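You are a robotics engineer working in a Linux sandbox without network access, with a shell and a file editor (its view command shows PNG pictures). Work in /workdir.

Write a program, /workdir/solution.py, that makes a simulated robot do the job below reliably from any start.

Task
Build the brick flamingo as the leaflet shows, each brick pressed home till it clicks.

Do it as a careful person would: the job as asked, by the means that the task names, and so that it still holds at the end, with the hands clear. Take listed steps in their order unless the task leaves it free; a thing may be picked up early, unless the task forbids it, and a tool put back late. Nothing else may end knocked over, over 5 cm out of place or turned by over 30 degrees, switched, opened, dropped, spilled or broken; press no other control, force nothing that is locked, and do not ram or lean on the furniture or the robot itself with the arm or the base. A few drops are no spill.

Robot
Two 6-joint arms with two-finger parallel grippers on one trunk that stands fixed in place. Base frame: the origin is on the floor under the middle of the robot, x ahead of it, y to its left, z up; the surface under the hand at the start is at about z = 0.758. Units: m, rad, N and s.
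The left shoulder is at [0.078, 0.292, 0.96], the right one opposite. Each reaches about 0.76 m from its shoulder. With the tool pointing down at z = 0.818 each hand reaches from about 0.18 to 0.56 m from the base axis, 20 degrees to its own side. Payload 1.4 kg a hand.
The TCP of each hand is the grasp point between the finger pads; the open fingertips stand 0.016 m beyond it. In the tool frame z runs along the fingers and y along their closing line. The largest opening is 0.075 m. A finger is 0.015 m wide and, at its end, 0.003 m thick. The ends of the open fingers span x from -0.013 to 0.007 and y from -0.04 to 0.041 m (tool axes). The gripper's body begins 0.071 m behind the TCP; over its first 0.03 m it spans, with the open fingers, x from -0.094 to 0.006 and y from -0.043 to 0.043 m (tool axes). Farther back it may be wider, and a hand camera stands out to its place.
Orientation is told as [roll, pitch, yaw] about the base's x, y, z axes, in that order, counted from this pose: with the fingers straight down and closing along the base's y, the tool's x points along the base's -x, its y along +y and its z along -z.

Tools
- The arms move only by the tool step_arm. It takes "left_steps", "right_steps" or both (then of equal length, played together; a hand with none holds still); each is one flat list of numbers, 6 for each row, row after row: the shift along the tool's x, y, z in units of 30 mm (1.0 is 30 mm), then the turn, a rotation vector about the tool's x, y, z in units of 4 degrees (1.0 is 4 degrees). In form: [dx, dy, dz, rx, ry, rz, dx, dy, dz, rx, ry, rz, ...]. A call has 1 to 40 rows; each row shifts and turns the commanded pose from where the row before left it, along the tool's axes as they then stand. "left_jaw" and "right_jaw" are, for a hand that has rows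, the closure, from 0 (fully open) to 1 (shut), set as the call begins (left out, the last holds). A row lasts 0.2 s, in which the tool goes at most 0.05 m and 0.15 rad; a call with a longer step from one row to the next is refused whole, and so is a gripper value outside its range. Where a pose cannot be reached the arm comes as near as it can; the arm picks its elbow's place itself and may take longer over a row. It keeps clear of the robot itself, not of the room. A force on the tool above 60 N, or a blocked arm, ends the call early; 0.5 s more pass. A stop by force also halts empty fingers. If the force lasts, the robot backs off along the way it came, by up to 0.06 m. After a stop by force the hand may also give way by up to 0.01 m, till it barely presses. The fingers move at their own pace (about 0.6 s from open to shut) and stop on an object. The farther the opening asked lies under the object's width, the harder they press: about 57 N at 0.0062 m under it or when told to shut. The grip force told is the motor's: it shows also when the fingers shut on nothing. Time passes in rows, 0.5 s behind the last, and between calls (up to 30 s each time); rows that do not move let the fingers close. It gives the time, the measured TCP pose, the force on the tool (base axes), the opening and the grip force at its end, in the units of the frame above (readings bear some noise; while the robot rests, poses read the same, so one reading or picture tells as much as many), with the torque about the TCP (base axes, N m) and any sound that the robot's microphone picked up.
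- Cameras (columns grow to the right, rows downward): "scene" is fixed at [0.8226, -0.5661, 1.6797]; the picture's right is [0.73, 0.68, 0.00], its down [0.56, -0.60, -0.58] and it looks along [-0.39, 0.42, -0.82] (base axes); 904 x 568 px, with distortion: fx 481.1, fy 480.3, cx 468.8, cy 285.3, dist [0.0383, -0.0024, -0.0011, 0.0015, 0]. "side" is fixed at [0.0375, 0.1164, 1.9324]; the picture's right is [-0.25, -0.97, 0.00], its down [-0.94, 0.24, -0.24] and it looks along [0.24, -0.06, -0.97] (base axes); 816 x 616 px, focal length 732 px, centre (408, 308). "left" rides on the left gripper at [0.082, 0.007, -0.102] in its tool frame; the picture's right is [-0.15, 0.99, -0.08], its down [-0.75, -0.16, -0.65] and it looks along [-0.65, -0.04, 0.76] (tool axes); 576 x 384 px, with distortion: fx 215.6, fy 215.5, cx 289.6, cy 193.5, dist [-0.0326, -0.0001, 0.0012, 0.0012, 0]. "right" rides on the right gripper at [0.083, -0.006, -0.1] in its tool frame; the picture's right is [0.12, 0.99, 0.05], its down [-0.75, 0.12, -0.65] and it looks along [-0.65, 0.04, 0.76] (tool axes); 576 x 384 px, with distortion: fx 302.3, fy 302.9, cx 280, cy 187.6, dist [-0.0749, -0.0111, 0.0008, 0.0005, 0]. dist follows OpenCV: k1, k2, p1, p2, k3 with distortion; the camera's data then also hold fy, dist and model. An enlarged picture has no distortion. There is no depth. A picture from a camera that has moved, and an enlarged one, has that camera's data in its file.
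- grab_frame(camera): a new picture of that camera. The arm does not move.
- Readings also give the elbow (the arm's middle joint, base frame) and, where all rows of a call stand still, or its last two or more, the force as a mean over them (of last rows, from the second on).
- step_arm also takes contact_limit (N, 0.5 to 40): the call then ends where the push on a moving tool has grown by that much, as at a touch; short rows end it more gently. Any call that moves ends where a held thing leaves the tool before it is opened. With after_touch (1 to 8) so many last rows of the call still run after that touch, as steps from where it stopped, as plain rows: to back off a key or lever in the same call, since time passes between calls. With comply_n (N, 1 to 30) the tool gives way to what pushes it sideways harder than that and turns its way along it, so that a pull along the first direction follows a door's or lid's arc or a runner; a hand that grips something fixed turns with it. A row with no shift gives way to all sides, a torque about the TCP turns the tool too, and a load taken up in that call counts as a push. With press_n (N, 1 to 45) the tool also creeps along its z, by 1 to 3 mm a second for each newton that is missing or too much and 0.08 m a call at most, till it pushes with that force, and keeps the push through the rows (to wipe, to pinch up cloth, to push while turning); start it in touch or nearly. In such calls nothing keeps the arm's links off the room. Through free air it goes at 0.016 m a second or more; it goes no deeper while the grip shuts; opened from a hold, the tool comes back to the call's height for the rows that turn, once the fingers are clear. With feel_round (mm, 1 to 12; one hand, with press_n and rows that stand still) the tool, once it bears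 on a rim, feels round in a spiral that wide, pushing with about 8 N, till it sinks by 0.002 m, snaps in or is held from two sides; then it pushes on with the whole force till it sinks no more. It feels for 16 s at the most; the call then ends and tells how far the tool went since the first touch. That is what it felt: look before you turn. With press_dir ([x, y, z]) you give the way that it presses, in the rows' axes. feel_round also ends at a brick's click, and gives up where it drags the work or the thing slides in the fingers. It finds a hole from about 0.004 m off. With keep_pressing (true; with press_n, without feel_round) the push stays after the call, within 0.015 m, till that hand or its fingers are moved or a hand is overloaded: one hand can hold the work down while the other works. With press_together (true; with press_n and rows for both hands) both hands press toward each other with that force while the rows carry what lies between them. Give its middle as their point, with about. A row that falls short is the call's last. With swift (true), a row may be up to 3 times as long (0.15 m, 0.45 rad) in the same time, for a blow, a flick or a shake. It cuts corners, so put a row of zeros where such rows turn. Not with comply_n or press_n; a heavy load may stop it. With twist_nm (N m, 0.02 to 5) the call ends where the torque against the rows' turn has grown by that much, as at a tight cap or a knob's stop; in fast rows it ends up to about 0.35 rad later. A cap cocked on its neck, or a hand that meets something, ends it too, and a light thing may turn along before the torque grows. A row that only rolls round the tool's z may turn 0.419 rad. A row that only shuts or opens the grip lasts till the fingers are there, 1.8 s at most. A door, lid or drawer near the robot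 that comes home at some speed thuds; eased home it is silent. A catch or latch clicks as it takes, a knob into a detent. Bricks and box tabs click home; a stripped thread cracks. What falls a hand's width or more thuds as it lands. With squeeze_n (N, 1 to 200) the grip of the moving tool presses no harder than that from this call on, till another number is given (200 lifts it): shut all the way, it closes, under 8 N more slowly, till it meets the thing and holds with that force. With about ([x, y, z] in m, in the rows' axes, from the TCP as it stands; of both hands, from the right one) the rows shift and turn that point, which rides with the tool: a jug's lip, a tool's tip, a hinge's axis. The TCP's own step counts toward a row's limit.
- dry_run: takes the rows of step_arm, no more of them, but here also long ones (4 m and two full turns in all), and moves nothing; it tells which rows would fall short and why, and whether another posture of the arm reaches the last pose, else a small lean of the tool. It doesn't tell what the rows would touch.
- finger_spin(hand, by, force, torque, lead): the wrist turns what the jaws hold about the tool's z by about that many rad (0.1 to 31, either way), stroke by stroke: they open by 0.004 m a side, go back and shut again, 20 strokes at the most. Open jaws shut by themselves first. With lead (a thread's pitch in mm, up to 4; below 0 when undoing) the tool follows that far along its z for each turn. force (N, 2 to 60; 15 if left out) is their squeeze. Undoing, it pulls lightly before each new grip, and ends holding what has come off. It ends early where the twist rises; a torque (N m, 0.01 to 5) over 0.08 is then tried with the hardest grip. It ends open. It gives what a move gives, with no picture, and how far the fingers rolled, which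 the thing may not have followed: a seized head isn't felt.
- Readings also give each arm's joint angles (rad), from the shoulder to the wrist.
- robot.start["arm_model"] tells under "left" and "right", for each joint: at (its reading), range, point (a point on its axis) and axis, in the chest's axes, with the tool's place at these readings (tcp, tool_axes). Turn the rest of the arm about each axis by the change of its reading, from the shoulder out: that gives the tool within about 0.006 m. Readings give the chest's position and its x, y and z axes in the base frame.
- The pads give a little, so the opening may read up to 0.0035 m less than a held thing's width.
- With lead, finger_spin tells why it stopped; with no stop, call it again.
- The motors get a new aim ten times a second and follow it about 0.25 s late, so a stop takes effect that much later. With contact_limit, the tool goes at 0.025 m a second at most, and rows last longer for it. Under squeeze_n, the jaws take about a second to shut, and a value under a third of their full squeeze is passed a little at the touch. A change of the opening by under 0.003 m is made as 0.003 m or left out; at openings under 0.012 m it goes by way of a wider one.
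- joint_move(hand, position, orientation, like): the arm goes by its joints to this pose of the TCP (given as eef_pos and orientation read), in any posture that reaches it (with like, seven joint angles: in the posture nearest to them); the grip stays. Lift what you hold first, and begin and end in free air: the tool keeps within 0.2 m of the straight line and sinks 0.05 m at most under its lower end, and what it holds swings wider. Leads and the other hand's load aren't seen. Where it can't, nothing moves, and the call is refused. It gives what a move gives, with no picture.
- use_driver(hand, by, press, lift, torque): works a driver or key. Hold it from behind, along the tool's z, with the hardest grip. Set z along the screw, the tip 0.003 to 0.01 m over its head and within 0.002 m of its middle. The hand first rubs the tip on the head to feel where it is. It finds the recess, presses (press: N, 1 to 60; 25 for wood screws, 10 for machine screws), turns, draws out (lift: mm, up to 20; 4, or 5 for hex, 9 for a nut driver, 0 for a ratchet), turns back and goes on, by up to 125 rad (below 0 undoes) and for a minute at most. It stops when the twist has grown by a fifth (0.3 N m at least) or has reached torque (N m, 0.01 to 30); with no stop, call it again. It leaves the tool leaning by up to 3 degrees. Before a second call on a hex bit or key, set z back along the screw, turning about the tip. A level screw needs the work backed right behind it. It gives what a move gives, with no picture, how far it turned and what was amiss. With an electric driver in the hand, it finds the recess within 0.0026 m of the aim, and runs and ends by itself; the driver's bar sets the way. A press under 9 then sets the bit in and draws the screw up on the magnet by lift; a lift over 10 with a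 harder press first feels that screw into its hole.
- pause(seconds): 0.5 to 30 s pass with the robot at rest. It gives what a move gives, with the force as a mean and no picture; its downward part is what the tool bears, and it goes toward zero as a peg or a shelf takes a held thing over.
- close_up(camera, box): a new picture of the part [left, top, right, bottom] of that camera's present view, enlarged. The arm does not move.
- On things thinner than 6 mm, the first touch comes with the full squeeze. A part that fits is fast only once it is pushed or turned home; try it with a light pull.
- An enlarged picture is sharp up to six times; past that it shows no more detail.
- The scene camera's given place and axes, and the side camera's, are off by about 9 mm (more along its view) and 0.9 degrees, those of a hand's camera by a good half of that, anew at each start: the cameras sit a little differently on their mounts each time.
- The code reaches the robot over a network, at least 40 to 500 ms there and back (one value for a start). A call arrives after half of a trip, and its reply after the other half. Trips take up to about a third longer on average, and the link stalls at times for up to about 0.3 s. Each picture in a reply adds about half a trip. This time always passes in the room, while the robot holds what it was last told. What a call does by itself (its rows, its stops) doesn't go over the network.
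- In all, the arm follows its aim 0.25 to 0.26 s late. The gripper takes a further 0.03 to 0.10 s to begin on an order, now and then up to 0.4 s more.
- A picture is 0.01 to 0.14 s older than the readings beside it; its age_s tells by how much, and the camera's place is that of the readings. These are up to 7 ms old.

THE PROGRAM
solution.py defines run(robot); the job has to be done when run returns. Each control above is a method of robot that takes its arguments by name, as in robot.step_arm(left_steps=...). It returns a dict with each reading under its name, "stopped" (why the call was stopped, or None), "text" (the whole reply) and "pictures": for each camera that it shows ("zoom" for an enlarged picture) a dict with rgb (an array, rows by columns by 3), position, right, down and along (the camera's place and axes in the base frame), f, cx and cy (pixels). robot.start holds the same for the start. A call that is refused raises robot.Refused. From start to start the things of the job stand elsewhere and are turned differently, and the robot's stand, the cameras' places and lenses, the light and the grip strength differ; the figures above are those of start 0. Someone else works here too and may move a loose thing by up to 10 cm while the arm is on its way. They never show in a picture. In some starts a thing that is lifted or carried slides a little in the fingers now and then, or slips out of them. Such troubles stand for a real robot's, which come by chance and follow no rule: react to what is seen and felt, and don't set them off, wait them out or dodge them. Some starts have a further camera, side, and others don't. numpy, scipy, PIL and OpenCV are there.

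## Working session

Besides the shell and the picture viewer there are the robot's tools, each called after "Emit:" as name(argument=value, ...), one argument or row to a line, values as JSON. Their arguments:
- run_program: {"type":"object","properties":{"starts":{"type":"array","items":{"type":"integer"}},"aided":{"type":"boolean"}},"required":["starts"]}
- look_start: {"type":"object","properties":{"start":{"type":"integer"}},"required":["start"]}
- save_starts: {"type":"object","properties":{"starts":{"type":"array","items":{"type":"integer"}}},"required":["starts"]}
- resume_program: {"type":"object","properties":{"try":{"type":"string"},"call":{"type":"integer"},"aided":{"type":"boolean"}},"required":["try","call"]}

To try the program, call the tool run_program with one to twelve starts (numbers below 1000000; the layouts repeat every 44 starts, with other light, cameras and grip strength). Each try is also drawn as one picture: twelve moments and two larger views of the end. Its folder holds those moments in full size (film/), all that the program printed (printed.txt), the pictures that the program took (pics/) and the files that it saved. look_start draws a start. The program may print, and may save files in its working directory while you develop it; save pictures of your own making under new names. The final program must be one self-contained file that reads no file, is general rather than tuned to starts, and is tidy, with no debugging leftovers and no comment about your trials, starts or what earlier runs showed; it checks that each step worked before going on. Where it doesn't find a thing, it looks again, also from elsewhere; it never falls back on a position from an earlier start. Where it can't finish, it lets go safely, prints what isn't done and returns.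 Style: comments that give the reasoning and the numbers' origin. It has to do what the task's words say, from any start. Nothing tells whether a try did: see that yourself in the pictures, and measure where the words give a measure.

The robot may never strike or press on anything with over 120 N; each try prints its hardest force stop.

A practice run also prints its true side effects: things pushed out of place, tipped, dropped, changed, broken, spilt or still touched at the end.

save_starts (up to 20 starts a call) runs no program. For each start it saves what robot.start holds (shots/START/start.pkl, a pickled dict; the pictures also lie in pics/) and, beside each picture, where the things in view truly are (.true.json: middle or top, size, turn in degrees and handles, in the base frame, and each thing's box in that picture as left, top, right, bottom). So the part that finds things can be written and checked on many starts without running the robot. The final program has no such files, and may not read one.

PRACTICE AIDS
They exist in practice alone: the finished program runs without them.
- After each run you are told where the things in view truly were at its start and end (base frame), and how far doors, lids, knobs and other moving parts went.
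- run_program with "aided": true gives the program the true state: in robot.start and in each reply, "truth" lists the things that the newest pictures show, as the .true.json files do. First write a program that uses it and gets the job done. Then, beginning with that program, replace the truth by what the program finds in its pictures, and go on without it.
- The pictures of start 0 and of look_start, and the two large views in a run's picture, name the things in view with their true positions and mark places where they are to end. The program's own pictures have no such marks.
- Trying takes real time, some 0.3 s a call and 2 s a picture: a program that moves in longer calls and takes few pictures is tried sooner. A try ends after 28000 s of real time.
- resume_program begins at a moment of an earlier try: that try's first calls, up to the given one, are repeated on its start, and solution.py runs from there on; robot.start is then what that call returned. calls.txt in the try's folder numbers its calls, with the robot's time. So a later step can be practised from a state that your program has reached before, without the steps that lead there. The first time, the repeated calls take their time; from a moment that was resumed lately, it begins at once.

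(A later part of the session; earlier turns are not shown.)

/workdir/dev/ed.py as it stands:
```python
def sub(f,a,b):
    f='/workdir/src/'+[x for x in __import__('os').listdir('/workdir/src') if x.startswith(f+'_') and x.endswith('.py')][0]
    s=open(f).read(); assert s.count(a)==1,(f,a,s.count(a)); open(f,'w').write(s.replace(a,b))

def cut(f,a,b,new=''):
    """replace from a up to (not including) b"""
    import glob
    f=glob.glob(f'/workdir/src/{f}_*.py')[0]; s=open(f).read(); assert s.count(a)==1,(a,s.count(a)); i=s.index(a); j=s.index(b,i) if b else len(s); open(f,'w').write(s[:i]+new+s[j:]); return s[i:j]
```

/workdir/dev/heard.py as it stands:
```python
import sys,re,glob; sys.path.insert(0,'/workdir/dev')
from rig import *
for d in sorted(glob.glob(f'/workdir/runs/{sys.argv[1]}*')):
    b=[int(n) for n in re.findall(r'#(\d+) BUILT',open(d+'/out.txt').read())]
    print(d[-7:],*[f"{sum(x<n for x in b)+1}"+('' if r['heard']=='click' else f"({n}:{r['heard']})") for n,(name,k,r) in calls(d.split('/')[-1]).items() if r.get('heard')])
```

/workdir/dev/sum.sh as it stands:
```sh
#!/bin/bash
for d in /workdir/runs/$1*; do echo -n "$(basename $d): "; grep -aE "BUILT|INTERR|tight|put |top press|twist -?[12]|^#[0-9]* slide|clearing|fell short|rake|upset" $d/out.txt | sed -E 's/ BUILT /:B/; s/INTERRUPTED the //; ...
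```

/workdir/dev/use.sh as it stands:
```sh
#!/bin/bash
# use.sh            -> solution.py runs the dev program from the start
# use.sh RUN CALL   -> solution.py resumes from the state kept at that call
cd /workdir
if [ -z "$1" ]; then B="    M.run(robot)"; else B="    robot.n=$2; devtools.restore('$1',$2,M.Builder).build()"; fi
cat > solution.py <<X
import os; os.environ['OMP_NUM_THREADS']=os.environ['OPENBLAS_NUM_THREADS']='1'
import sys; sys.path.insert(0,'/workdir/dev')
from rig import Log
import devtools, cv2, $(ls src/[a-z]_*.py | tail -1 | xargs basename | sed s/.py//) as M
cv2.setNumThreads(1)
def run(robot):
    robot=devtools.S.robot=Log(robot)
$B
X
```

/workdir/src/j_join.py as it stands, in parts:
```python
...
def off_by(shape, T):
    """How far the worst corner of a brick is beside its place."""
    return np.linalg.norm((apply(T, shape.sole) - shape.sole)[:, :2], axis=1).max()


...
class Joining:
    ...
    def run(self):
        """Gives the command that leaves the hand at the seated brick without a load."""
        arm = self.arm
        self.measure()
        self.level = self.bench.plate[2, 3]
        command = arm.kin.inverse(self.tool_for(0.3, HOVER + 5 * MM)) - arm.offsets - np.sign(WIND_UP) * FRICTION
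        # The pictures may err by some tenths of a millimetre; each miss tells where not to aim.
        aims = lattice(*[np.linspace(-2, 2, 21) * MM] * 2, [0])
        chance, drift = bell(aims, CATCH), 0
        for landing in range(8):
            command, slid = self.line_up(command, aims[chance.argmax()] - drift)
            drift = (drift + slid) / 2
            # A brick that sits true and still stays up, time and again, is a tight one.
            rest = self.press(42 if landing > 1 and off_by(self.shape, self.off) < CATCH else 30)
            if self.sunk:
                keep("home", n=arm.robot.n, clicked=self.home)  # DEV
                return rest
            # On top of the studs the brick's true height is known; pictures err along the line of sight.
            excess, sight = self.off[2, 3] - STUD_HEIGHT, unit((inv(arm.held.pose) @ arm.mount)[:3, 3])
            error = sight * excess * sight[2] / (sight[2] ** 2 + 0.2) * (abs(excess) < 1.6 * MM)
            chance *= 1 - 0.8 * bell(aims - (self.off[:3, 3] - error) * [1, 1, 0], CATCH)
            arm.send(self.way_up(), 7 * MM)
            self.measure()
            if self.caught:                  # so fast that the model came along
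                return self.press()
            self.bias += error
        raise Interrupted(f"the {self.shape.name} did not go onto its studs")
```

View /tmp/a.png

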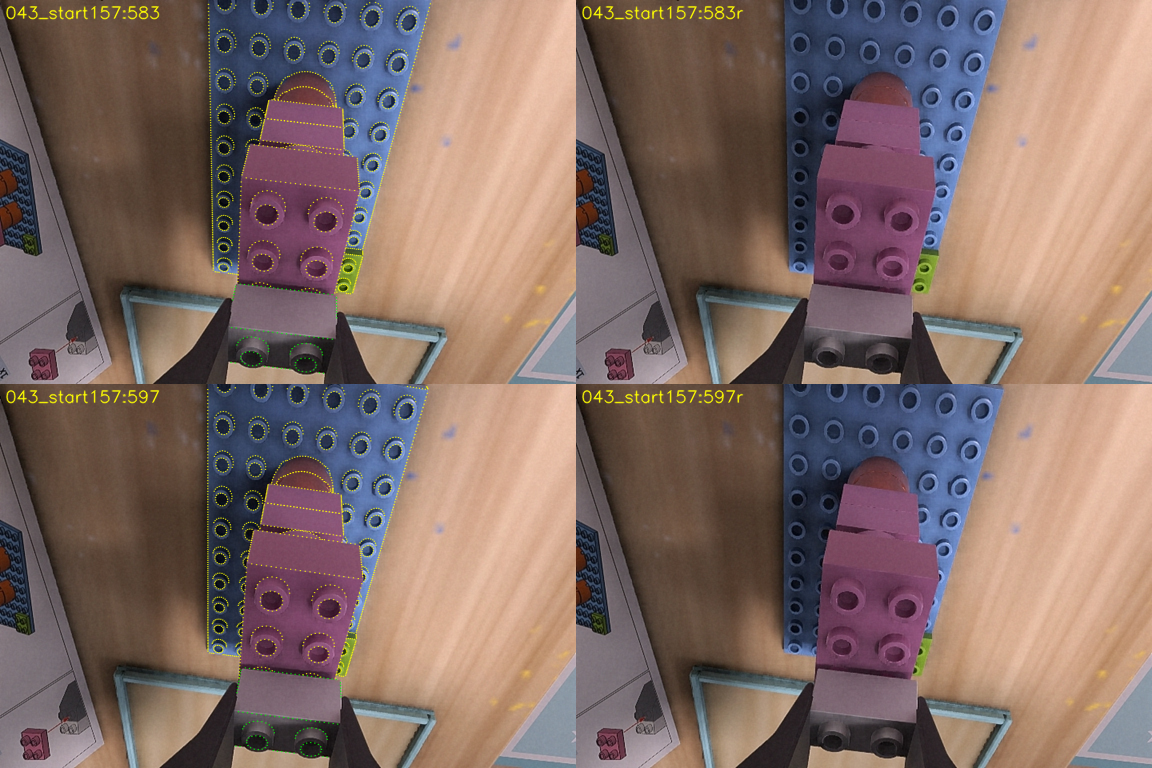

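```bash
cd /workdir && python3 - <<'E'
import sys; sys.path.insert(0,'dev')
from ed import *
sub('j','''landing > 1 and off_by(self.shape, self.off) < CATCH else 30)''','''landing > 1 and off_by(self.shape, self.off) < CATCH * (0.8 + 0.1 * landing) else 30)''')
E
dev/use.sh; cat solution.py; cp -r src bak/src_044; ls runs | head -100 | paste -sd' '; rm -rf runs/02* runs/030* runs/031*; du -sh runs
```

```text
import os; os.environ['OMP_NUM_THREADS']=os.environ['OPENBLAS_NUM_THREADS']='1'
import sys; sys.path.insert(0,'/workdir/dev')
from rig import Log
import devtools, cv2, k_build as M
cv2.setNumThreads(1)
def run(robot):
    robot=devtools.S.robot=Log(robot)
    M.run(robot)
002_start0 005_start0 006_start0 006_start11 006_start9 007_start25 007_start9 008_start11 008_start9 009_start15 009_start24 009_start6 009_start8 010_start9 011_start9 012_start9 013_start9 014_start9 015_start9 016_start24 016_start32 016_start4 017_start9 018_start11 018_start9 019_start9 020_start9 021_start9 022_start13 022_start9 023_start13 023_start14 023_start25 023_start9 024_start13 024_start14 024_start25 024_start26 024_start3 024_start9 025_start3 026_start3 027_start16 027_start17 027_start18 027_start20 027_start21 027_start32 027_start33 027_start4 027_start57 027_start58 027_start6 027_start8 028_start15 028_start19 028_start24 028_start28 028_start30 028_start38 028_start47 028_start48 028_start52 028_start69 028_start70 028_start76 029_start70 030_start1 030_start10 030_start12 030_start2 030_start22 030_start23 030_start27 030_start47 030_start5 030_start7 030_start70 030_start76 031_start101 031_start104 031_start105 031_start29 031_start31 031_start47 031_start88 031_start92 031_start94 031_start96 031_start97 031_start99 032_start101 033_start105 034_start96 035_start101 036_start101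 036_start105 036_start106 036_start107 036_start108
16G	runs
```

Emit:
run_program(
  starts=[155,159,165,170,176,177,178,179,180,181,182,183],
)

```text
start 155: the program ran to its end; ended at 2057 s after 1046 calls; force stops 0; side effects: none; picture: runs/044_start155/film.png
truly, at the start (base frame, m): light blue base plate middle [0.473, 0.114, 0.763], turned -97.0 degrees; light green two-by-two building plate middle [0.437, 0.411, 0.768], turned -93.0 degrees; orange round brick middle [0.309, 0.281, 0.77], turned -114.0 degrees; orange round brick middle [0.465, 0.353, 0.775], turned 173.0 degrees; orange round brick middle [0.524, -0.268, 0.775], turned -77.0 degrees; orange round brick middle [0.307, -0.157, 0.77], turned -111.0 degrees; pink two-by-six brick middle [0.625, 0.414, 0.772], turned -105.0 degrees; pink two-by-four brick middle [0.639, -0.231, 0.77], turned 70.0 degrees; white two-by-two sloped brick middle [0.334, 0.11, 0.77], turned 160.0 degrees; pink round brick middle [0.569, 0.244, 0.77], turned -45.0 degrees; red two-by-two sloped brick middle [0.384, -0.271, 0.775], turned -90.0 degrees; pink round brick middle [0.512, -0.027, 0.77], turned 78.0 degrees; pink two-by-three brick middle [0.411, -0.013, 0.77], turned -25.0 degrees; white one-by-two brick middle [0.582, 0.105, 0.77], turned 67.0 degrees; black two-by-two sloped brick middle [0.567, 0.014, 0.77], turned 2.0 degrees; pink two-by-two building plate middle [0.512, -0.395, 0.763], turned 20.0 degrees
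truly, at the end (base frame, m): light blue base plate middle [0.467, 0.12, 0.763], turned -94.0 degrees; light green two-by-two building plate middle [0.494, 0.054, 0.77], turned 86.0 degrees; orange round brick middle [0.466, 0.104, 0.776], turned -94.0 degrees; orange round brick middle [0.469, 0.152, 0.776], turned -4.0 degrees; orange round brick middle [0.469, 0.152, 0.795], turned 176.0 degrees; orange round brick middle [0.466, 0.104, 0.795], turned 86.0 degrees; pink two-by-six brick middle [0.467, 0.12, 0.814], turned -94.0 degrees; pink two-by-four brick middle [0.468, 0.136, 0.834], turned 86.0 degrees; white two-by-two sloped brick middle [0.464, 0.089, 0.834], turned -94.0 degrees; pink round brick middle [0.469, 0.152, 0.853], turned 86.0 degrees; red two-by-two sloped brick middle [0.466, 0.12, 0.853], turned -94.0 degrees; pink round brick middle [0.469, 0.152, 0.872], turned 85.0 degrees; pink two-by-three brick middle [0.469, 0.16, 0.891], turned 85.0 degrees; white one-by-two brick middle [0.468, 0.144, 0.91], turned -4.0 degrees; black two-by-two sloped brick middle [0.47, 0.168, 0.911], turned 85.0 degrees; pink two-by-two building plate middle [0.468, 0.152, 0.923], turned -95.0 degrees

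start 159: the program ran to its end; ended at 999 s after 621 calls; force stops 0; side effects: none; picture: runs/044_start159/film.png
truly, at the start (base frame, m): light blue base plate middle [0.381, 0.082, 0.774], turned -83.0 degrees; light green two-by-two building plate middle [0.32, -0.176, 0.779], turned 66.0 degrees; orange round brick middle [0.259, 0.138, 0.78], turned -76.0 degrees; orange round brick middle [0.509, 0.104, 0.78], turned 161.0 degrees; orange round brick middle [0.553, -0.288, 0.783], turned 24.0 degrees; orange round brick middle [0.478, -0.076, 0.78], turned 2.0 degrees; pink two-by-six brick middle [0.344, 0.335, 0.785], turned -124.0 degrees; pink two-by-four brick middle [0.46, -0.522, 0.78], turned 2.0 degrees; white two-by-two sloped brick middle [0.25, 0.297, 0.78], turned 93.0 degrees; pink round brick middle [0.429, 0.523, 0.78], turned 46.0 degrees; red two-by-two sloped brick middle [0.427, -0.207, 0.785], turned -145.0 degrees; pink round brick middle [0.243, -0.098, 0.78], turned 86.0 degrees; pink two-by-three brick middle [0.354, -0.076, 0.78], turned -93.0 degrees; white one-by-two brick middle [0.363, 0.484, 0.78], turned -133.0 degrees; black two-by-two sloped brick middle [0.265, 0.019, 0.78], turned -63.0 degrees; pink two-by-two building plate middle [0.389, 0.31, 0.779], turned -30.0 degrees
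truly, at the end (base frame, m): light blue base plate middle [0.381, 0.085, 0.774], turned -87.0 degrees; light green two-by-two building plate middle [0.417, 0.023, 0.78], turned -177.0 degrees; orange round brick middle [0.379, 0.117, 0.787], turned 3.0 degrees; orange round brick middle [0.382, 0.069, 0.787], turned -177.0 degrees; orange round brick middle [0.379, 0.117, 0.806], turned -87.0 degrees; orange round brick middle [0.382, 0.069, 0.806], turned 3.0 degrees; pink two-by-six brick middle [0.381, 0.085, 0.825], turned 94.0 degrees; pink two-by-four brick middle [0.38, 0.101, 0.844], turned 94.0 degrees; white two-by-two sloped brick middle [0.383, 0.053, 0.844], turned -87.0 degrees; pink round brick middle [0.38, 0.117, 0.883], turned 4.0 degrees; red two-by-two sloped brick middle [0.382, 0.085, 0.864], turned -86.0 degrees; pink round brick middle [0.38, 0.117, 0.864], turned 3.0 degrees; pink two-by-three brick middle [0.38, 0.125, 0.902], turned -87.0 degrees; white one-by-two brick middle [0.381, 0.109, 0.921], turned -177.0 degrees; black two-by-two sloped brick middle [0.379, 0.133, 0.921], turned 93.0 degrees; pink two-by-two building plate middle [0.38, 0.117, 0.934], turned 3.0 degrees

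start 165: the program ran to its end; ended at 1798 s after 902 calls; force stops 1, the hardest at 68 N; side effects: none; picture: runs/044_start165/film.png
truly, at the start (base frame, m): light blue base plate middle [0.513, 0.038, 0.763], turned -71.0 degrees; light green two-by-two building plate middle [0.556, 0.322, 0.768], turned -77.0 degrees; orange round brick middle [0.402, 0.268, 0.769], turned 40.0 degrees; orange round brick middle [0.459, 0.395, 0.774], turned -122.0 degrees; orange round brick middle [0.622, -0.03, 0.769], turned 99.0 degrees; orange round brick middle [0.397, 0.147, 0.769], turned 179.0 degrees; pink two-by-six brick middle [0.716, 0.312, 0.769], turned -58.0 degrees; pink two-by-four brick middle [0.58, -0.195, 0.774], turned 29.0 degrees; white two-by-two sloped brick middle [0.637, 0.363, 0.774], turned -112.0 degrees; pink round brick middle [0.557, 0.495, 0.769], turned 13.0 degrees; red two-by-two sloped brick middle [0.458, -0.292, 0.774], turned -152.0 degrees; pink round brick middle [0.36, -0.22, 0.769], turned 42.0 degrees; pink two-by-three brick middle [0.428, -0.093, 0.769], turned -30.0 degrees; white one-by-two brick middle [0.512, -0.086, 0.769], turned -168.0 degrees; black two-by-two sloped brick middle [0.631, 0.051, 0.769], turned 32.0 degrees; pink two-by-two building plate middle [0.351, -0.309, 0.763], turned -140.0 degrees
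truly, at the end (base frame, m): light blue base plate middle [0.465, 0.046, 0.763], turned -70.0 degrees; light green two-by-two building plate middle [0.516, -0.004, 0.769], turned -70.0 degrees; orange round brick middle [0.454, 0.076, 0.776], turned -70.0 degrees; orange round brick middle [0.47, 0.031, 0.795], turned 20.0 degrees; orange round brick middle [0.454, 0.076, 0.795], turned -160.0 degrees; orange round brick middle [0.47, 0.031, 0.776], turned -160.0 degrees; pink two-by-six brick middle [0.465, 0.046, 0.814], turned -70.0 degrees; pink two-by-four brick middle [0.459, 0.061, 0.833], turned -70.0 degrees; white two-by-two sloped brick middle [0.475, 0.016, 0.833], turned -70.0 degrees; pink round brick middle [0.454, 0.076, 0.872], turned 110.0 degrees; red two-by-two sloped brick middle [0.465, 0.046, 0.853], turned -70.0 degrees; pink round brick middle [0.454, 0.076, 0.853], turned -70.0 degrees; pink two-by-three brick middle [0.451, 0.084, 0.891], turned -70.0 degrees; white one-by-two brick middle [0.457, 0.069, 0.91], turned -160.0 degrees; black two-by-two sloped brick middle [0.449, 0.092, 0.91], turned 110.0 degrees; pink two-by-two building plate middle [0.454, 0.077, 0.923], turned 20.0 degrees

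start 170: the program ran to its end; ended at 1435 s after 769 calls; force stops 0; side effects: none; picture: runs/044_start170/film.png
truly, at the start (base frame, m): light blue base plate middle [0.432, -0.013, 0.763], turned -85.0 degrees; light green two-by-two building plate middle [0.393, 0.253, 0.768], turned 80.0 degrees; orange round brick middle [0.26, 0.045, 0.769], turned -126.0 degrees; orange round brick middle [0.293, -0.052, 0.769], turned -42.0 degrees; orange round brick middle [0.318, -0.107, 0.769], turned 100.0 degrees; orange round brick middle [0.327, -0.397, 0.769], turned 158.0 degrees; pink two-by-six brick middle [0.423, 0.427, 0.769], turned -152.0 degrees; pink two-by-four brick middle [0.463, -0.411, 0.774], turned -125.0 degrees; white two-by-two sloped brick middle [0.272, 0.418, 0.769], turned -140.0 degrees; pink round brick middle [0.352, 0.316, 0.774], turned 27.0 degrees; red two-by-two sloped brick middle [0.416, -0.155, 0.769], turned -108.0 degrees; pink round brick middle [0.539, -0.165, 0.769], turned 1.0 degrees; pink two-by-three brick middle [0.563, -0.411, 0.774], turned 158.0 degrees; white one-by-two brick middle [0.5, 0.081, 0.769], turned 91.0 degrees; black two-by-two sloped brick middle [0.248, 0.275, 0.769], turned 35.0 degrees; pink two-by-two building plate middle [0.649, -0.26, 0.769], turned 92.0 degrees
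truly, at the end (base frame, m): light blue base plate middle [0.441, 0.001, 0.763], turned -84.0 degrees; light green two-by-two building plate middle [0.402, 0.061, 0.769], turned -174.0 degrees; orange round brick middle [0.439, 0.017, 0.795], turned -84.0 degrees; orange round brick middle [0.439, 0.017, 0.775], turned 6.0 degrees; orange round brick middle [0.444, -0.031, 0.775], turned -174.0 degrees; orange round brick middle [0.444, -0.031, 0.795], turned 96.0 degrees; pink two-by-six brick middle [0.441, 0.001, 0.814], turned 96.0 degrees; pink two-by-four brick middle [0.443, -0.015, 0.833], turned -84.0 degrees; white two-by-two sloped brick middle [0.438, 0.033, 0.833], turned 96.0 degrees; pink round brick middle [0.444, -0.031, 0.871], turned 6.0 degrees; red two-by-two sloped brick middle [0.441, 0.001, 0.852], turned 96.0 degrees; pink round brick middle [0.444, -0.031, 0.852], turned 6.0 degrees; pink two-by-three brick middle [0.445, -0.039, 0.891], turned 96.0 degrees; white one-by-two brick middle [0.444, -0.023, 0.91], turned 6.0 degrees; black two-by-two sloped brick middle [0.446, -0.046, 0.91], turned -84.0 degrees; pink two-by-two building plate middle [0.444, -0.03, 0.923], turned 96.0 degrees

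start 176: the program ran to its end; ended at 1403 s after 772 calls; force stops 0; side effects: none; picture: runs/044_start176/film.png
truly, at the start (base frame, m): light blue base plate middle [0.419, -0.063, 0.763], turned -77.0 degrees; light green two-by-two building plate middle [0.338, -0.468, 0.768], turned 69.0 degrees; orange round brick middle [0.29, -0.113, 0.769], turned 7.0 degrees; orange round brick middle [0.248, 0.252, 0.769], turned 111.0 degrees; orange round brick middle [0.457, -0.567, 0.769], turned -8.0 degrees; orange round brick middle [0.415, 0.226, 0.774], turned -77.0 degrees; pink two-by-six brick middle [0.486, 0.236, 0.774], turned 86.0 degrees; pink two-by-four brick middle [0.405, -0.463, 0.774], turned 133.0 degrees; white two-by-two sloped brick middle [0.443, -0.395, 0.774], turned 20.0 degrees; pink round brick middle [0.394, 0.407, 0.769], turned 7.0 degrees; red two-by-two sloped brick middle [0.541, -0.565, 0.769], turned -75.0 degrees; pink round brick middle [0.307, -0.185, 0.769], turned 50.0 degrees; pink two-by-three brick middle [0.22, -0.383, 0.769], turned 170.0 degrees; white one-by-two brick middle [0.326, 0.151, 0.774], turned 165.0 degrees; black two-by-two sloped brick middle [0.29, -0.009, 0.769], turned -156.0 degrees; pink two-by-two building plate middle [0.392, 0.172, 0.768], turned 155.0 degrees
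truly, at the end (base frame, m): light blue base plate middle [0.42, -0.068, 0.763], turned -76.0 degrees; light green two-by-two building plate middle [0.373, -0.014, 0.769], turned -76.0 degrees; orange round brick middle [0.416, -0.052, 0.776], turned 14.0 degrees; orange round brick middle [0.416, -0.052, 0.795], turned 14.0 degrees; orange round brick middle [0.428, -0.099, 0.795], turned -166.0 degrees; orange round brick middle [0.428, -0.099, 0.776], turned -76.0 degrees; pink two-by-six brick middle [0.42, -0.068, 0.814], turned -76.0 degrees; pink two-by-four brick middle [0.424, -0.083, 0.833], turned -76.0 degrees; white two-by-two sloped brick middle [0.412, -0.037, 0.833], turned 104.0 degrees; pink round brick middle [0.429, -0.099, 0.872], turned 14.0 degrees; red two-by-two sloped brick middle [0.421, -0.068, 0.853], turned 104.0 degrees; pink round brick middle [0.428, -0.099, 0.853], turned 104.0 degrees; pink two-by-three brick middle [0.431, -0.107, 0.891], turned -76.0 degrees; white one-by-two brick middle [0.427, -0.091, 0.91], turned 14.0 degrees; black two-by-two sloped brick middle [0.433, -0.114, 0.91], turned -76.0 degrees; pink two-by-two building plate middle [0.429, -0.099, 0.923], turned -75.0 degrees

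start 177: the program ran to its end; ended at 1738 s after 925 calls; force stops 0; side effects: none; picture: runs/044_start177/film.png
truly, at the start (base frame, m): light blue base plate middle [0.488, 0.045, 0.762], turned -69.0 degrees; light green two-by-two building plate middle [0.502, -0.218, 0.767], turned 82.0 degrees; orange round brick middle [0.573, 0.435, 0.769], turned -63.0 degrees; orange round brick middle [0.315, 0.182, 0.769], turned 82.0 degrees; orange round brick middle [0.428, 0.381, 0.774], turned -132.0 degrees; orange round brick middle [0.496, -0.087, 0.769], turned -53.0 degrees; pink two-by-six brick middle [0.424, 0.477, 0.769], turned -129.0 degrees; pink two-by-four brick middle [0.523, -0.326, 0.774], turned -25.0 degrees; white two-by-two sloped brick middle [0.599, -0.226, 0.774], turned 81.0 degrees; pink round brick middle [0.279, 0.415, 0.769], turned -85.0 degrees; red two-by-two sloped brick middle [0.403, -0.046, 0.769], turned 84.0 degrees; pink round brick middle [0.336, -0.02, 0.769], turned -135.0 degrees; pink two-by-three brick middle [0.457, -0.441, 0.769], turned 153.0 degrees; white one-by-two brick middle [0.532, 0.39, 0.774], turned 111.0 degrees; black two-by-two sloped brick middle [0.377, 0.13, 0.769], turned -160.0 degrees; pink two-by-two building plate middle [0.469, 0.295, 0.767], turned -55.0 degrees
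truly, at the end (base frame, m): light blue base plate middle [0.478, 0.078, 0.762], turned -69.0 degrees; light green two-by-two building plate middle [0.531, 0.03, 0.769], turned 111.0 degrees; orange round brick middle [0.484, 0.063, 0.794], turned 111.0 degrees; orange round brick middle [0.484, 0.063, 0.775], turned 21.0 degrees; orange round brick middle [0.467, 0.108, 0.775], turned -159.0 degrees; orange round brick middle [0.467, 0.108, 0.794], turned 111.0 degrees; pink two-by-six brick middle [0.478, 0.078, 0.814], turned 111.0 degrees; pink two-by-four brick middle [0.473, 0.093, 0.833], turned 111.0 degrees; white two-by-two sloped brick middle [0.49, 0.049, 0.833], turned -69.0 degrees; pink round brick middle [0.467, 0.109, 0.871], turned -159.0 degrees; red two-by-two sloped brick middle [0.479, 0.079, 0.852], turned -69.0 degrees; pink round brick middle [0.467, 0.108, 0.852], turned 111.0 degrees; pink two-by-three brick middle [0.465, 0.116, 0.89], turned 111.0 degrees; white one-by-two brick middle [0.47, 0.101, 0.91], turned 21.0 degrees; black two-by-two sloped brick middle [0.462, 0.124, 0.91], turned 111.0 degrees; pink two-by-two building plate middle [0.468, 0.109, 0.923], turned -69.0 degrees

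start 178: the program ran to its end; ended at 1314 s after 760 calls; force stops 0; side effects: none; picture: runs/044_start178/film.png
truly, at the start (base frame, m): light blue base plate middle [0.463, -0.126, 0.762], turned -84.0 degrees; light green two-by-two building plate middle [0.481, 0.195, 0.767], turned 173.0 degrees; orange round brick middle [0.618, 0.152, 0.768], turned -107.0 degrees; orange round brick middle [0.458, -0.012, 0.768], turned -95.0 degrees; orange round brick middle [0.563, -0.12, 0.768], turned -110.0 degrees; orange round brick middle [0.385, -0.584, 0.768], turned 48.0 degrees; pink two-by-six brick middle [0.54, 0.227, 0.773], turned -98.0 degrees; pink two-by-four brick middle [0.592, -0.564, 0.771], turned -78.0 degrees; white two-by-two sloped brick middle [0.547, 0.002, 0.768], turned -67.0 degrees; pink round brick middle [0.351, 0.246, 0.768], turned -35.0 degrees; red two-by-two sloped brick middle [0.405, -0.452, 0.773], turned 86.0 degrees; pink round brick middle [0.607, -0.429, 0.768], turned 58.0 degrees; pink two-by-three brick middle [0.383, 0.008, 0.768], turned 1.0 degrees; white one-by-two brick middle [0.334, 0.062, 0.768], turned 110.0 degrees; black two-by-two sloped brick middle [0.368, -0.124, 0.768], turned 146.0 degrees; pink two-by-two building plate middle [0.303, -0.582, 0.762], turned -79.0 degrees
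truly, at the end (base frame, m): light blue base plate middle [0.461, -0.126, 0.762], turned -85.0 degrees; light green two-by-two building plate middle [0.424, -0.065, 0.769], turned -175.0 degrees; orange round brick middle [0.464, -0.158, 0.794], turned -175.0 degrees; orange round brick middle [0.464, -0.158, 0.775], turned -85.0 degrees; orange round brick middle [0.46, -0.11, 0.775], turned -85.0 degrees; orange round brick middle [0.46, -0.11, 0.794], turned -85.0 degrees; pink two-by-six brick middle [0.461, -0.126, 0.813], turned 95.0 degrees; pink two-by-four brick middle [0.463, -0.142, 0.833], turned 95.0 degrees; white two-by-two sloped brick middle [0.458, -0.094, 0.833], turned 95.0 degrees; pink round brick middle [0.464, -0.158, 0.852], turned -175.0 degrees; red two-by-two sloped brick middle [0.461, -0.126, 0.852], turned 95.0 degrees; pink round brick middle [0.464, -0.158, 0.871], turned -85.0 degrees; pink two-by-three brick middle [0.465, -0.167, 0.89], turned -85.0 degrees; white one-by-two brick middle [0.463, -0.151, 0.909], turned 5.0 degrees; black two-by-two sloped brick middle [0.466, -0.175, 0.909], turned -85.0 degrees; pink two-by-two building plate middle [0.464, -0.159, 0.922], turned 5.0 degrees

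start 179: the program ran to its end; ended at 1378 s after 784 calls; force stops 0; side effects: none; picture: runs/044_start179/film.png
truly, at the start (base frame, m): light blue base plate middle [0.493, 0.104, 0.762], turned -35.0 degrees; light green two-by-two building plate middle [0.467, 0.415, 0.767], turned 32.0 degrees; orange round brick middle [0.464, 0.628, 0.768], turned 155.0 degrees; orange round brick middle [0.386, 0.26, 0.768], turned 129.0 degrees; orange round brick middle [0.358, 0.093, 0.768], turned -6.0 degrees; orange round brick middle [0.388, -0.004, 0.768], turned -100.0 degrees; pink two-by-six brick middle [0.55, 0.453, 0.773], turned 80.0 degrees; pink two-by-four brick middle [0.635, -0.217, 0.77], turned -118.0 degrees; white two-by-two sloped brick middle [0.614, 0.499, 0.768], turned -52.0 degrees; pink round brick middle [0.405, 0.337, 0.773], turned -40.0 degrees; red two-by-two sloped brick middle [0.461, -0.005, 0.768], turned -71.0 degrees; pink round brick middle [0.312, -0.015, 0.768], turned -72.0 degrees; pink two-by-three brick middle [0.307, -0.151, 0.768], turned -96.0 degrees; white one-by-two brick middle [0.568, 0.259, 0.768], turned -76.0 degrees; black two-by-two sloped brick middle [0.413, 0.467, 0.773], turned 71.0 degrees; pink two-by-two building plate middle [0.442, -0.348, 0.762], turned -149.0 degrees
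truly, at the end (base frame, m): light blue base plate middle [0.488, 0.1, 0.762], turned -34.0 degrees; light green two-by-two building plate middle [0.559, 0.091, 0.768], turned -34.0 degrees; orange round brick middle [0.461, 0.118, 0.794], turned 56.0 degrees; orange round brick middle [0.501, 0.091, 0.794], turned -34.0 degrees; orange round brick middle [0.501, 0.092, 0.775], turned -34.0 degrees; orange round brick middle [0.461, 0.118, 0.775], turned 146.0 degrees; pink two-by-six brick middle [0.488, 0.1, 0.813], turned 146.0 degrees; pink two-by-four brick middle [0.474, 0.109, 0.832], turned -34.0 degrees; white two-by-two sloped brick middle [0.514, 0.082, 0.832], turned -34.0 degrees; pink round brick middle [0.461, 0.118, 0.871], turned -34.0 degrees; red two-by-two sloped brick middle [0.488, 0.1, 0.851], turned -34.0 degrees; pink round brick middle [0.461, 0.118, 0.851], turned 146.0 degrees; pink two-by-three brick middle [0.454, 0.122, 0.89], turned -34.0 degrees; white one-by-two brick middle [0.468, 0.113, 0.909], turned 56.0 degrees; black two-by-two sloped brick middle [0.448, 0.126, 0.909], turned 146.0 degrees; pink two-by-two building plate middle [0.461, 0.117, 0.922], turned 146.0 degrees

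start 180: the program ran to its end; ended at 1756 s after 821 calls; force stops 0; side effects: none; picture: runs/044_start180/film.png
truly, at the start (base frame, m): light blue base plate middle [0.49, 0.186, 0.761], turned -87.0 degrees; light green two-by-two building plate middle [0.441, 0.411, 0.766], turned 122.0 degrees; orange round brick middle [0.39, 0.196, 0.768], turned -151.0 degrees; orange round brick middle [0.73, 0.473, 0.768], turned -147.0 degrees; orange round brick middle [0.405, 0.48, 0.773], turned -163.0 degrees; orange round brick middle [0.546, -0.307, 0.768], turned -43.0 degrees; pink two-by-six brick middle [0.334, 0.567, 0.768], turned 41.0 degrees; pink two-by-four brick middle [0.573, 0.037, 0.768], turned 9.0 degrees; white two-by-two sloped brick middle [0.332, 0.132, 0.768], turned -7.0 degrees; pink round brick middle [0.574, -0.213, 0.773], turned 15.0 degrees; red two-by-two sloped brick middle [0.415, -0.322, 0.768], turned 107.0 degrees; pink round brick middle [0.478, -0.317, 0.768], turned -141.0 degrees; pink two-by-three brick middle [0.4, 0.115, 0.768], turned -109.0 degrees; white one-by-two brick middle [0.603, 0.458, 0.768], turned 82.0 degrees; black two-by-two sloped brick middle [0.487, 0.603, 0.768], turned -174.0 degrees; pink two-by-two building plate middle [0.495, 0.043, 0.761], turned -170.0 degrees
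truly, at the end (base frame, m): light blue base plate middle [0.489, 0.186, 0.761], turned -88.0 degrees; light green two-by-two building plate middle [0.523, 0.123, 0.768], turned 92.0 degrees; orange round brick middle [0.49, 0.17, 0.774], turned 2.0 degrees; orange round brick middle [0.488, 0.218, 0.793], turned 2.0 degrees; orange round brick middle [0.488, 0.218, 0.774], turned -178.0 degrees; orange round brick middle [0.49, 0.17, 0.793], turned -88.0 degrees; pink two-by-six brick middle [0.489, 0.186, 0.813], turned -88.0 degrees; pink two-by-four brick middle [0.488, 0.202, 0.832], turned -88.0 degrees; white two-by-two sloped brick middle [0.49, 0.154, 0.832], turned -88.0 degrees; pink round brick middle [0.488, 0.218, 0.87], turned -88.0 degrees; red two-by-two sloped brick middle [0.489, 0.186, 0.851], turned -88.0 degrees; pink round brick middle [0.488, 0.218, 0.851], turned 2.0 degrees; pink two-by-three brick middle [0.487, 0.226, 0.889], turned 92.0 degrees; white one-by-two brick middle [0.488, 0.211, 0.909], turned 2.0 degrees; black two-by-two sloped brick middle [0.487, 0.235, 0.908], turned 92.0 degrees; pink two-by-two building plate middle [0.488, 0.219, 0.921], turned -178.0 degrees

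start 181: the program ran to its end; ended at 1391 s after 757 calls; force stops 0; side effects: none; picture: runs/044_start181/film.png
truly, at the start (base frame, m): light blue base plate middle [0.492, 0.032, 0.765], turned -70.0 degrees; light green two-by-two building plate middle [0.395, 0.268, 0.77], turned -104.0 degrees; orange round brick middle [0.355, 0.024, 0.771], turned -26.0 degrees; orange round brick middle [0.447, 0.484, 0.771], turned -65.0 degrees; orange round brick middle [0.615, -0.075, 0.771], turned 13.0 degrees; orange round brick middle [0.406, -0.358, 0.771], turned -39.0 degrees; pink two-by-six brick middle [0.648, 0.396, 0.771], turned 130.0 degrees; pink two-by-four brick middle [0.599, -0.208, 0.776], turned 50.0 degrees; white two-by-two sloped brick middle [0.476, -0.307, 0.776], turned -66.0 degrees; pink round brick middle [0.571, 0.083, 0.771], turned 66.0 degrees; red two-by-two sloped brick middle [0.367, -0.105, 0.771], turned 165.0 degrees; pink round brick middle [0.507, 0.221, 0.776], turned 33.0 degrees; pink two-by-three brick middle [0.34, -0.041, 0.771], turned 13.0 degrees; white one-by-two brick middle [0.524, 0.3, 0.776], turned -80.0 degrees; black two-by-two sloped brick middle [0.477, 0.29, 0.776], turned 116.0 degrees; pink two-by-two building plate middle [0.428, -0.43, 0.765], turned 62.0 degrees
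truly, at the end (base frame, m): light blue base plate middle [0.427, 0.051, 0.765], turned -70.0 degrees; light green two-by-two building plate middle [0.479, 0.002, 0.771], turned -70.0 degrees; orange round brick middle [0.433, 0.036, 0.777], turned -160.0 degrees; orange round brick middle [0.433, 0.036, 0.797], turned 20.0 degrees; orange round brick middle [0.416, 0.081, 0.797], turned 20.0 degrees; orange round brick middle [0.416, 0.081, 0.777], turned -160.0 degrees; pink two-by-six brick middle [0.427, 0.051, 0.816], turned 110.0 degrees; pink two-by-four brick middle [0.422, 0.066, 0.835], turned 110.0 degrees; white two-by-two sloped brick middle [0.438, 0.021, 0.835], turned -70.0 degrees; pink round brick middle [0.417, 0.081, 0.854], turned -70.0 degrees; red two-by-two sloped brick middle [0.427, 0.051, 0.854], turned -70.0 degrees; pink round brick middle [0.417, 0.082, 0.873], turned 20.0 degrees; pink two-by-three brick middle [0.414, 0.089, 0.893], turned -70.0 degrees; white one-by-two brick middle [0.419, 0.074, 0.912], turned -160.0 degrees; black two-by-two sloped brick middle [0.411, 0.097, 0.912], turned 110.0 degrees; pink two-by-two building plate middle [0.417, 0.082, 0.925], turned 110.0 degrees

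start 182: the program ran to its end; ended at 1350 s after 683 calls; force stops 0; side effects: none; picture: runs/044_start182/film.png
truly, at the start (base frame, m): light blue base plate middle [0.458, 0.025, 0.766], turned -74.0 degrees; light green two-by-two building plate middle [0.398, 0.282, 0.771], turned -75.0 degrees; orange round brick middle [0.499, 0.184, 0.777], turned 55.0 degrees; orange round brick middle [0.312, 0.068, 0.772], turned -99.0 degrees; orange round brick middle [0.677, -0.24, 0.777], turned 110.0 degrees; orange round brick middle [0.349, -0.138, 0.772], turned -164.0 degrees; pink two-by-six brick middle [0.636, 0.392, 0.775], turned 23.0 degrees; pink two-by-four brick middle [0.443, -0.474, 0.772], turned 88.0 degrees; white two-by-two sloped brick middle [0.336, 0.198, 0.777], turned -156.0 degrees; pink round brick middle [0.557, 0.074, 0.772], turned -30.0 degrees; red two-by-two sloped brick middle [0.449, -0.113, 0.772], turned -166.0 degrees; pink round brick middle [0.436, -0.176, 0.777], turned 1.0 degrees; pink two-by-three brick middle [0.577, -0.049, 0.772], turned 128.0 degrees; white one-by-two brick middle [0.38, -0.033, 0.772], turned -52.0 degrees; black two-by-two sloped brick middle [0.521, -0.105, 0.772], turned 176.0 degrees; pink two-by-two building plate middle [0.55, -0.344, 0.771], turned 6.0 degrees
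truly, at the end (base frame, m): light blue base plate middle [0.457, 0.026, 0.766], turned -76.0 degrees; light green two-by-two building plate middle [0.504, -0.029, 0.772], turned -166.0 degrees; orange round brick middle [0.449, 0.057, 0.779], turned 14.0 degrees; orange round brick middle [0.461, 0.01, 0.779], turned 104.0 degrees; orange round brick middle [0.449, 0.057, 0.798], turned 14.0 degrees; orange round brick middle [0.461, 0.01, 0.798], turned 104.0 degrees; pink two-by-six brick middle [0.457, 0.026, 0.817], turned -76.0 degrees; pink two-by-four brick middle [0.453, 0.041, 0.836], turned -76.0 degrees; white two-by-two sloped brick middle [0.465, -0.005, 0.836], turned -76.0 degrees; pink round brick middle [0.449, 0.057, 0.856], turned -76.0 degrees; red two-by-two sloped brick middle [0.457, 0.026, 0.856], turned -76.0 degrees; pink round brick middle [0.449, 0.057, 0.875], turned -166.0 degrees; pink two-by-three brick middle [0.447, 0.065, 0.894], turned 104.0 degrees; white one-by-two brick middle [0.451, 0.049, 0.913], turned -166.0 degrees; black two-by-two sloped brick middle [0.445, 0.072, 0.913], turned 104.0 degrees; pink two-by-two building plate middle [0.449, 0.057, 0.926], turned -166.0 degrees

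start 183: the program ran to its end; ended at 1293 s after 745 calls; force stops 0; side effects: none; picture: runs/044_start183/film.png
truly, at the start (base frame, m): light blue base plate middle [0.456, 0.06, 0.771], turned -91.0 degrees; light green two-by-two building plate middle [0.431, 0.349, 0.776], turned 170.0 degrees; orange round brick middle [0.349, 0.554, 0.777], turned -117.0 degrees; orange round brick middle [0.346, 0.195, 0.777], turned 10.0 degrees; orange round brick middle [0.345, 0.047, 0.777], turned 180.0 degrees; orange round brick middle [0.503, -0.184, 0.782], turned 124.0 degrees; pink two-by-six brick middle [0.611, 0.434, 0.779], turned 66.0 degrees; pink two-by-four brick middle [0.53, -0.298, 0.782], turned 1.0 degrees; white two-by-two sloped brick middle [0.291, 0.48, 0.777], turned -117.0 degrees; pink round brick middle [0.308, 0.307, 0.777], turned -137.0 degrees; red two-by-two sloped brick middle [0.364, -0.3, 0.777], turned 4.0 degrees; pink round brick middle [0.419, -0.123, 0.782], turned 36.0 degrees; pink two-by-three brick middle [0.34, -0.17, 0.777], turned 80.0 degrees; white one-by-two brick middle [0.515, 0.175, 0.777], turned -109.0 degrees; black two-by-two sloped brick middle [0.579, 0.041, 0.777], turned -80.0 degrees; pink two-by-two building plate middle [0.65, -0.178, 0.771], turned 119.0 degrees
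truly, at the end (base frame, m): light blue base plate middle [0.458, 0.056, 0.771], turned -90.0 degrees; light green two-by-two building plate middle [0.49, -0.008, 0.777], turned 180.0 degrees; orange round brick middle [0.458, 0.088, 0.803], turned 180.0 degrees; orange round brick middle [0.458, 0.088, 0.783], turned 180.0 degrees; orange round brick middle [0.458, 0.04, 0.783], turned 180.0 degrees; orange round brick middle [0.458, 0.04, 0.803], turned 0.0 degrees; pink two-by-six brick middle [0.458, 0.056, 0.822], turned -90.0 degrees; pink two-by-four brick middle [0.458, 0.072, 0.841], turned 90.0 degrees; white two-by-two sloped brick middle [0.458, 0.024, 0.841], turned -90.0 degrees; pink round brick middle [0.458, 0.088, 0.879], turned 90.0 degrees; red two-by-two sloped brick middle [0.458, 0.056, 0.86], turned -90.0 degrees; pink round brick middle [0.458, 0.088, 0.86], turned 90.0 degrees; pink two-by-three brick middle [0.458, 0.097, 0.899], turned 90.0 degrees; white one-by-two brick middle [0.458, 0.081, 0.918], turned 180.0 degrees; black two-by-two sloped brick middle [0.458, 0.105, 0.918], turned 90.0 degrees; pink two-by-two building plate middle [0.458, 0.089, 0.931], turned -1.0 degrees
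```

```bash
cd /workdir && cat runs/044*/printed.txt; dev/sum.sh 044 | sed -E 's/\|[0-9]+ [a-z0-9 ]+ lies otherwise than was thought/|~/g' | cut -c1-1000; python3 dev/heard.py 044 | cut -c1-200; grep -a -c rival runs/044*/out.txt | paste -sd' '; grep -a -h rival runs/044*/out.txt | cut -c1-200
```

```text
044_start155: 111 clearing|111 twist 28|125 put|167:B1|198:B2|229:B3|~|271:B4|283 put|324:B5|324 twist 15|333 put|382:B6|430:B7|~|446 put|501:B8|530:B9|543 put|592:B10|618:B11|~|651:B12|653 white 1x2 brick is no longer there|663 white 1x2 brick is no longer there|678 put|689 white 1x2 brick is no longer there|699 white 1x2 brick is no longer there|709 white 1x2 brick is no longer there|715 rake right white 1x2 brick|732 white 1x2 brick is no longer there|887:B13|901 put|955:B14|955 twist 14|~|973 put|1016:B15|1027    top press 26 0|1033    top press 26 0|1038    top press 26 0|1043    top press 26 0
044_start159: 162:B1|193:B2|221:B3|253:B4|282:B5|~|320:B6|350:B7|380:B8|411:B9|448:B10|479:B11|505:B12|555:B13|586:B14|619:B15
044_start165: 107 slide|169:B1|204:B2|232:B3|234 orange round brick is no longer there|274:B4|283 put|320:B5|320 twist 15|~|324 twist 15|336 put|375:B6|385 fingers did not shut on the sides of the white slope|387 rake left white slope|452:B7|466 put|516:B8|546:B9|558 put|601:B10|632:B11|~|665:B12|679 put|714:B13|728 put|807:B14|822 put|868:B15|876    top press 26 0|887    top press 26 0|897    top press 26 0|898 top of the green 2x2 plate is out of reach
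044_start170: 136 green 2x2 plate is no longer there|171:B1|202:B2|232:B3|277:B4|~|311:B5|349:B6|~|383:B7|427:B8|~|464:B9|473 put|508:B10|537:B11|580:B12|641:B13|652 put|661    tight path 36|669 right arm stopped: stopped in row 2 (right hand): the arm was blocked |672    tight path 65.9|674 black slope is no longer there|706:B14|767:B15
044_start176: 164:B1|193:B2|230:B3|264:B4|301:B5|312 put|323 pink 2x6 brick is no longer there|368:B6|412:B7|444:B8|481:B9|489 fingers did not shut on the sides of the red slope|491 rake right red slope|538:B10|577:B11|612:B12|675:B13|708:B14|719 put|770:B15
044_start177: 150:B1|150 slide|199:B2|232:B3|244 put|283:B4|294 put|337:B5|369:B6|383 put|461:B7|475 put|520:B8|555:B9|569 put|654    top press 26 1|656:B10|~|690:B11|703 put|766:B12|796:B13|833:B14|904:B15|912    top press 26 1|913 top of the red slope is out of reach|920    top press 26 0|921 top of the green 2x2 plate is out of reach
044_start178: 134:B1|165:B2|194:B3|223:B4|~|239 put|276:B5|288 put|330:B6|344 put|469:B7|496:B8|504 fingers did not shut on the sides of the pink round brick|514 fingers did not shut on the sides of the pink round brick|~|534 put|572:B9|601:B10|630:B11|656:B12|685:B13|727:B14|758:B15
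044_start179: 141:B1|169:B2|206:B3|~|246:B4|275:B5|279 pink 2x6 brick is not between the fingers|312:B6|312 twist 14|324 put|376:B7|~|392 fingers did not shut on the sides of the pink 2x4 brick|406 put|452:B8|478:B9|511:B10|542:B11|~|575:B12|603:B13|615 put|662:B14|~|677 put|764:B15|772    top press 26 0|773 top of the red slope is out of reach|779    top press 26 0|780 top of the green 2x2 plate is out of reach
044_start180: 147:B1|179:B2|216:B3|~|234 put|271:B4|271 rake left orange round brick|287    tight path 98.7|296 put|333:B5|361:B6|391:B7|428:B8|442 put|483:B9|497 put|547:B10|561 put|605:B11|649:B12|716:B13|759:B14|787:B15|797    top press 26 0|802    top press 26 0|809    top press 26 0|818    top press 26 0
044_start181: 102 slide|157:B1|184:B2|221:B3|255:B4|288:B5|300 put|344:B6|373:B7|417:B8|428 put|463:B9|467 red slope is no longer there|527:B10|564:B11|593:B12|636:B13|683:B14|723:B15|735    top press 26 0|742    top press 26 0|749    top press 26 0|754    top press 26 0
044_start182: 137:B1|163:B2|189:B3|219:B4|248:B5|292:B6|345:B7|375:B8|410:B9|467:B10|498:B11|533:B12|564:B13|577 put|623:B14|634 put|681:B15
044_start183: 153:B1|180:B2|208:B3|242:B4|273:B5|~|313:B6|~|348:B7|362 put|412:B8|~|428 put|469:B9|482 put|520:B10|550:B11|581:B12|633:B13|645 put|681:B14|~|696 put|743:B15
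tart155 1 2 3 4 5 6 7(424:click, pop) 8 8 9 10 11 12 13(881:pop, click) 14 14 15
tart159 1 2 3 4 5 6 7 8 9 10 11 12 13 14 15
tart165 1 2 3 4 5 6 7 8 9 10 11 12 13 14(762:pop) 14 15 15
tart170 1 2 3 4 5 6 7 8 9 10 11 12 13 14 15
tart176 1 2 3 4 5 6 7 8 9 10 11 12 13 14 15
tart177 1 2(193:click, pop, click, pop) 2(194:click, pop, click) 3 4 5 6 7(455:click, pop) 7 8 9 10 11 12 13 14 15(898:click, pop) 16
tart178 1 2 3 4 5 6 7 8 9 10 11 12 13 14 15
tart179 1 2 3 4(240:click, pop) 4 5(255:pop) 5 6 6 7 8(446:click, pop) 8 9 10 11 12 13 14 15
tart180 1 2 3 4 5 6 7 8 9 10 11 12 13 14 15 15(785:pop) 16
tart181 1 2 3 4 5 6 7 8 9 9(461:pop, pop) 10 10 10 11 12 13 14 15
tart182 1 2 3 4 5 6 7 8 9 10 11 12 13 14 15
tart183 1 2 3 4 5 6 7 8 9 10 11 12 13 14 15
runs/044_start155/out.txt:0 runs/044_start159/out.txt:2 runs/044_start165/out.txt:0 runs/044_start170/out.txt:0 runs/044_start176/out.txt:1 runs/044_start177/out.txt:0 runs/044_start178/out.txt:0 runs/044_start179/out.txt:0 runs/044_start180/out.txt:0 runs/044_start181/out.txt:0 runs/044_start182/out.txt:0 runs/044_start183/out.txt:0
#123    rival pink 2x4 brick 0.523 True [-2.58 1.43 7.57] 2.77 ((pink 2x6 brick 346) (pink 2x2 plate 142)) 154
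#123    rival pink 2x2 plate 0.714 True [-7.72 -0.63 9.16] 3.44 ((pink 2x6 brick 346) (pink 2x2 plate 142) (pink 2x4 brick 201)) 94.5
#332    rival pink 2x3 brick 0.445 False [0.62 -1.24 0.17] 0.205 ((pink 2x6 brick 259) (pink round brick 93.7)) 98.7
```

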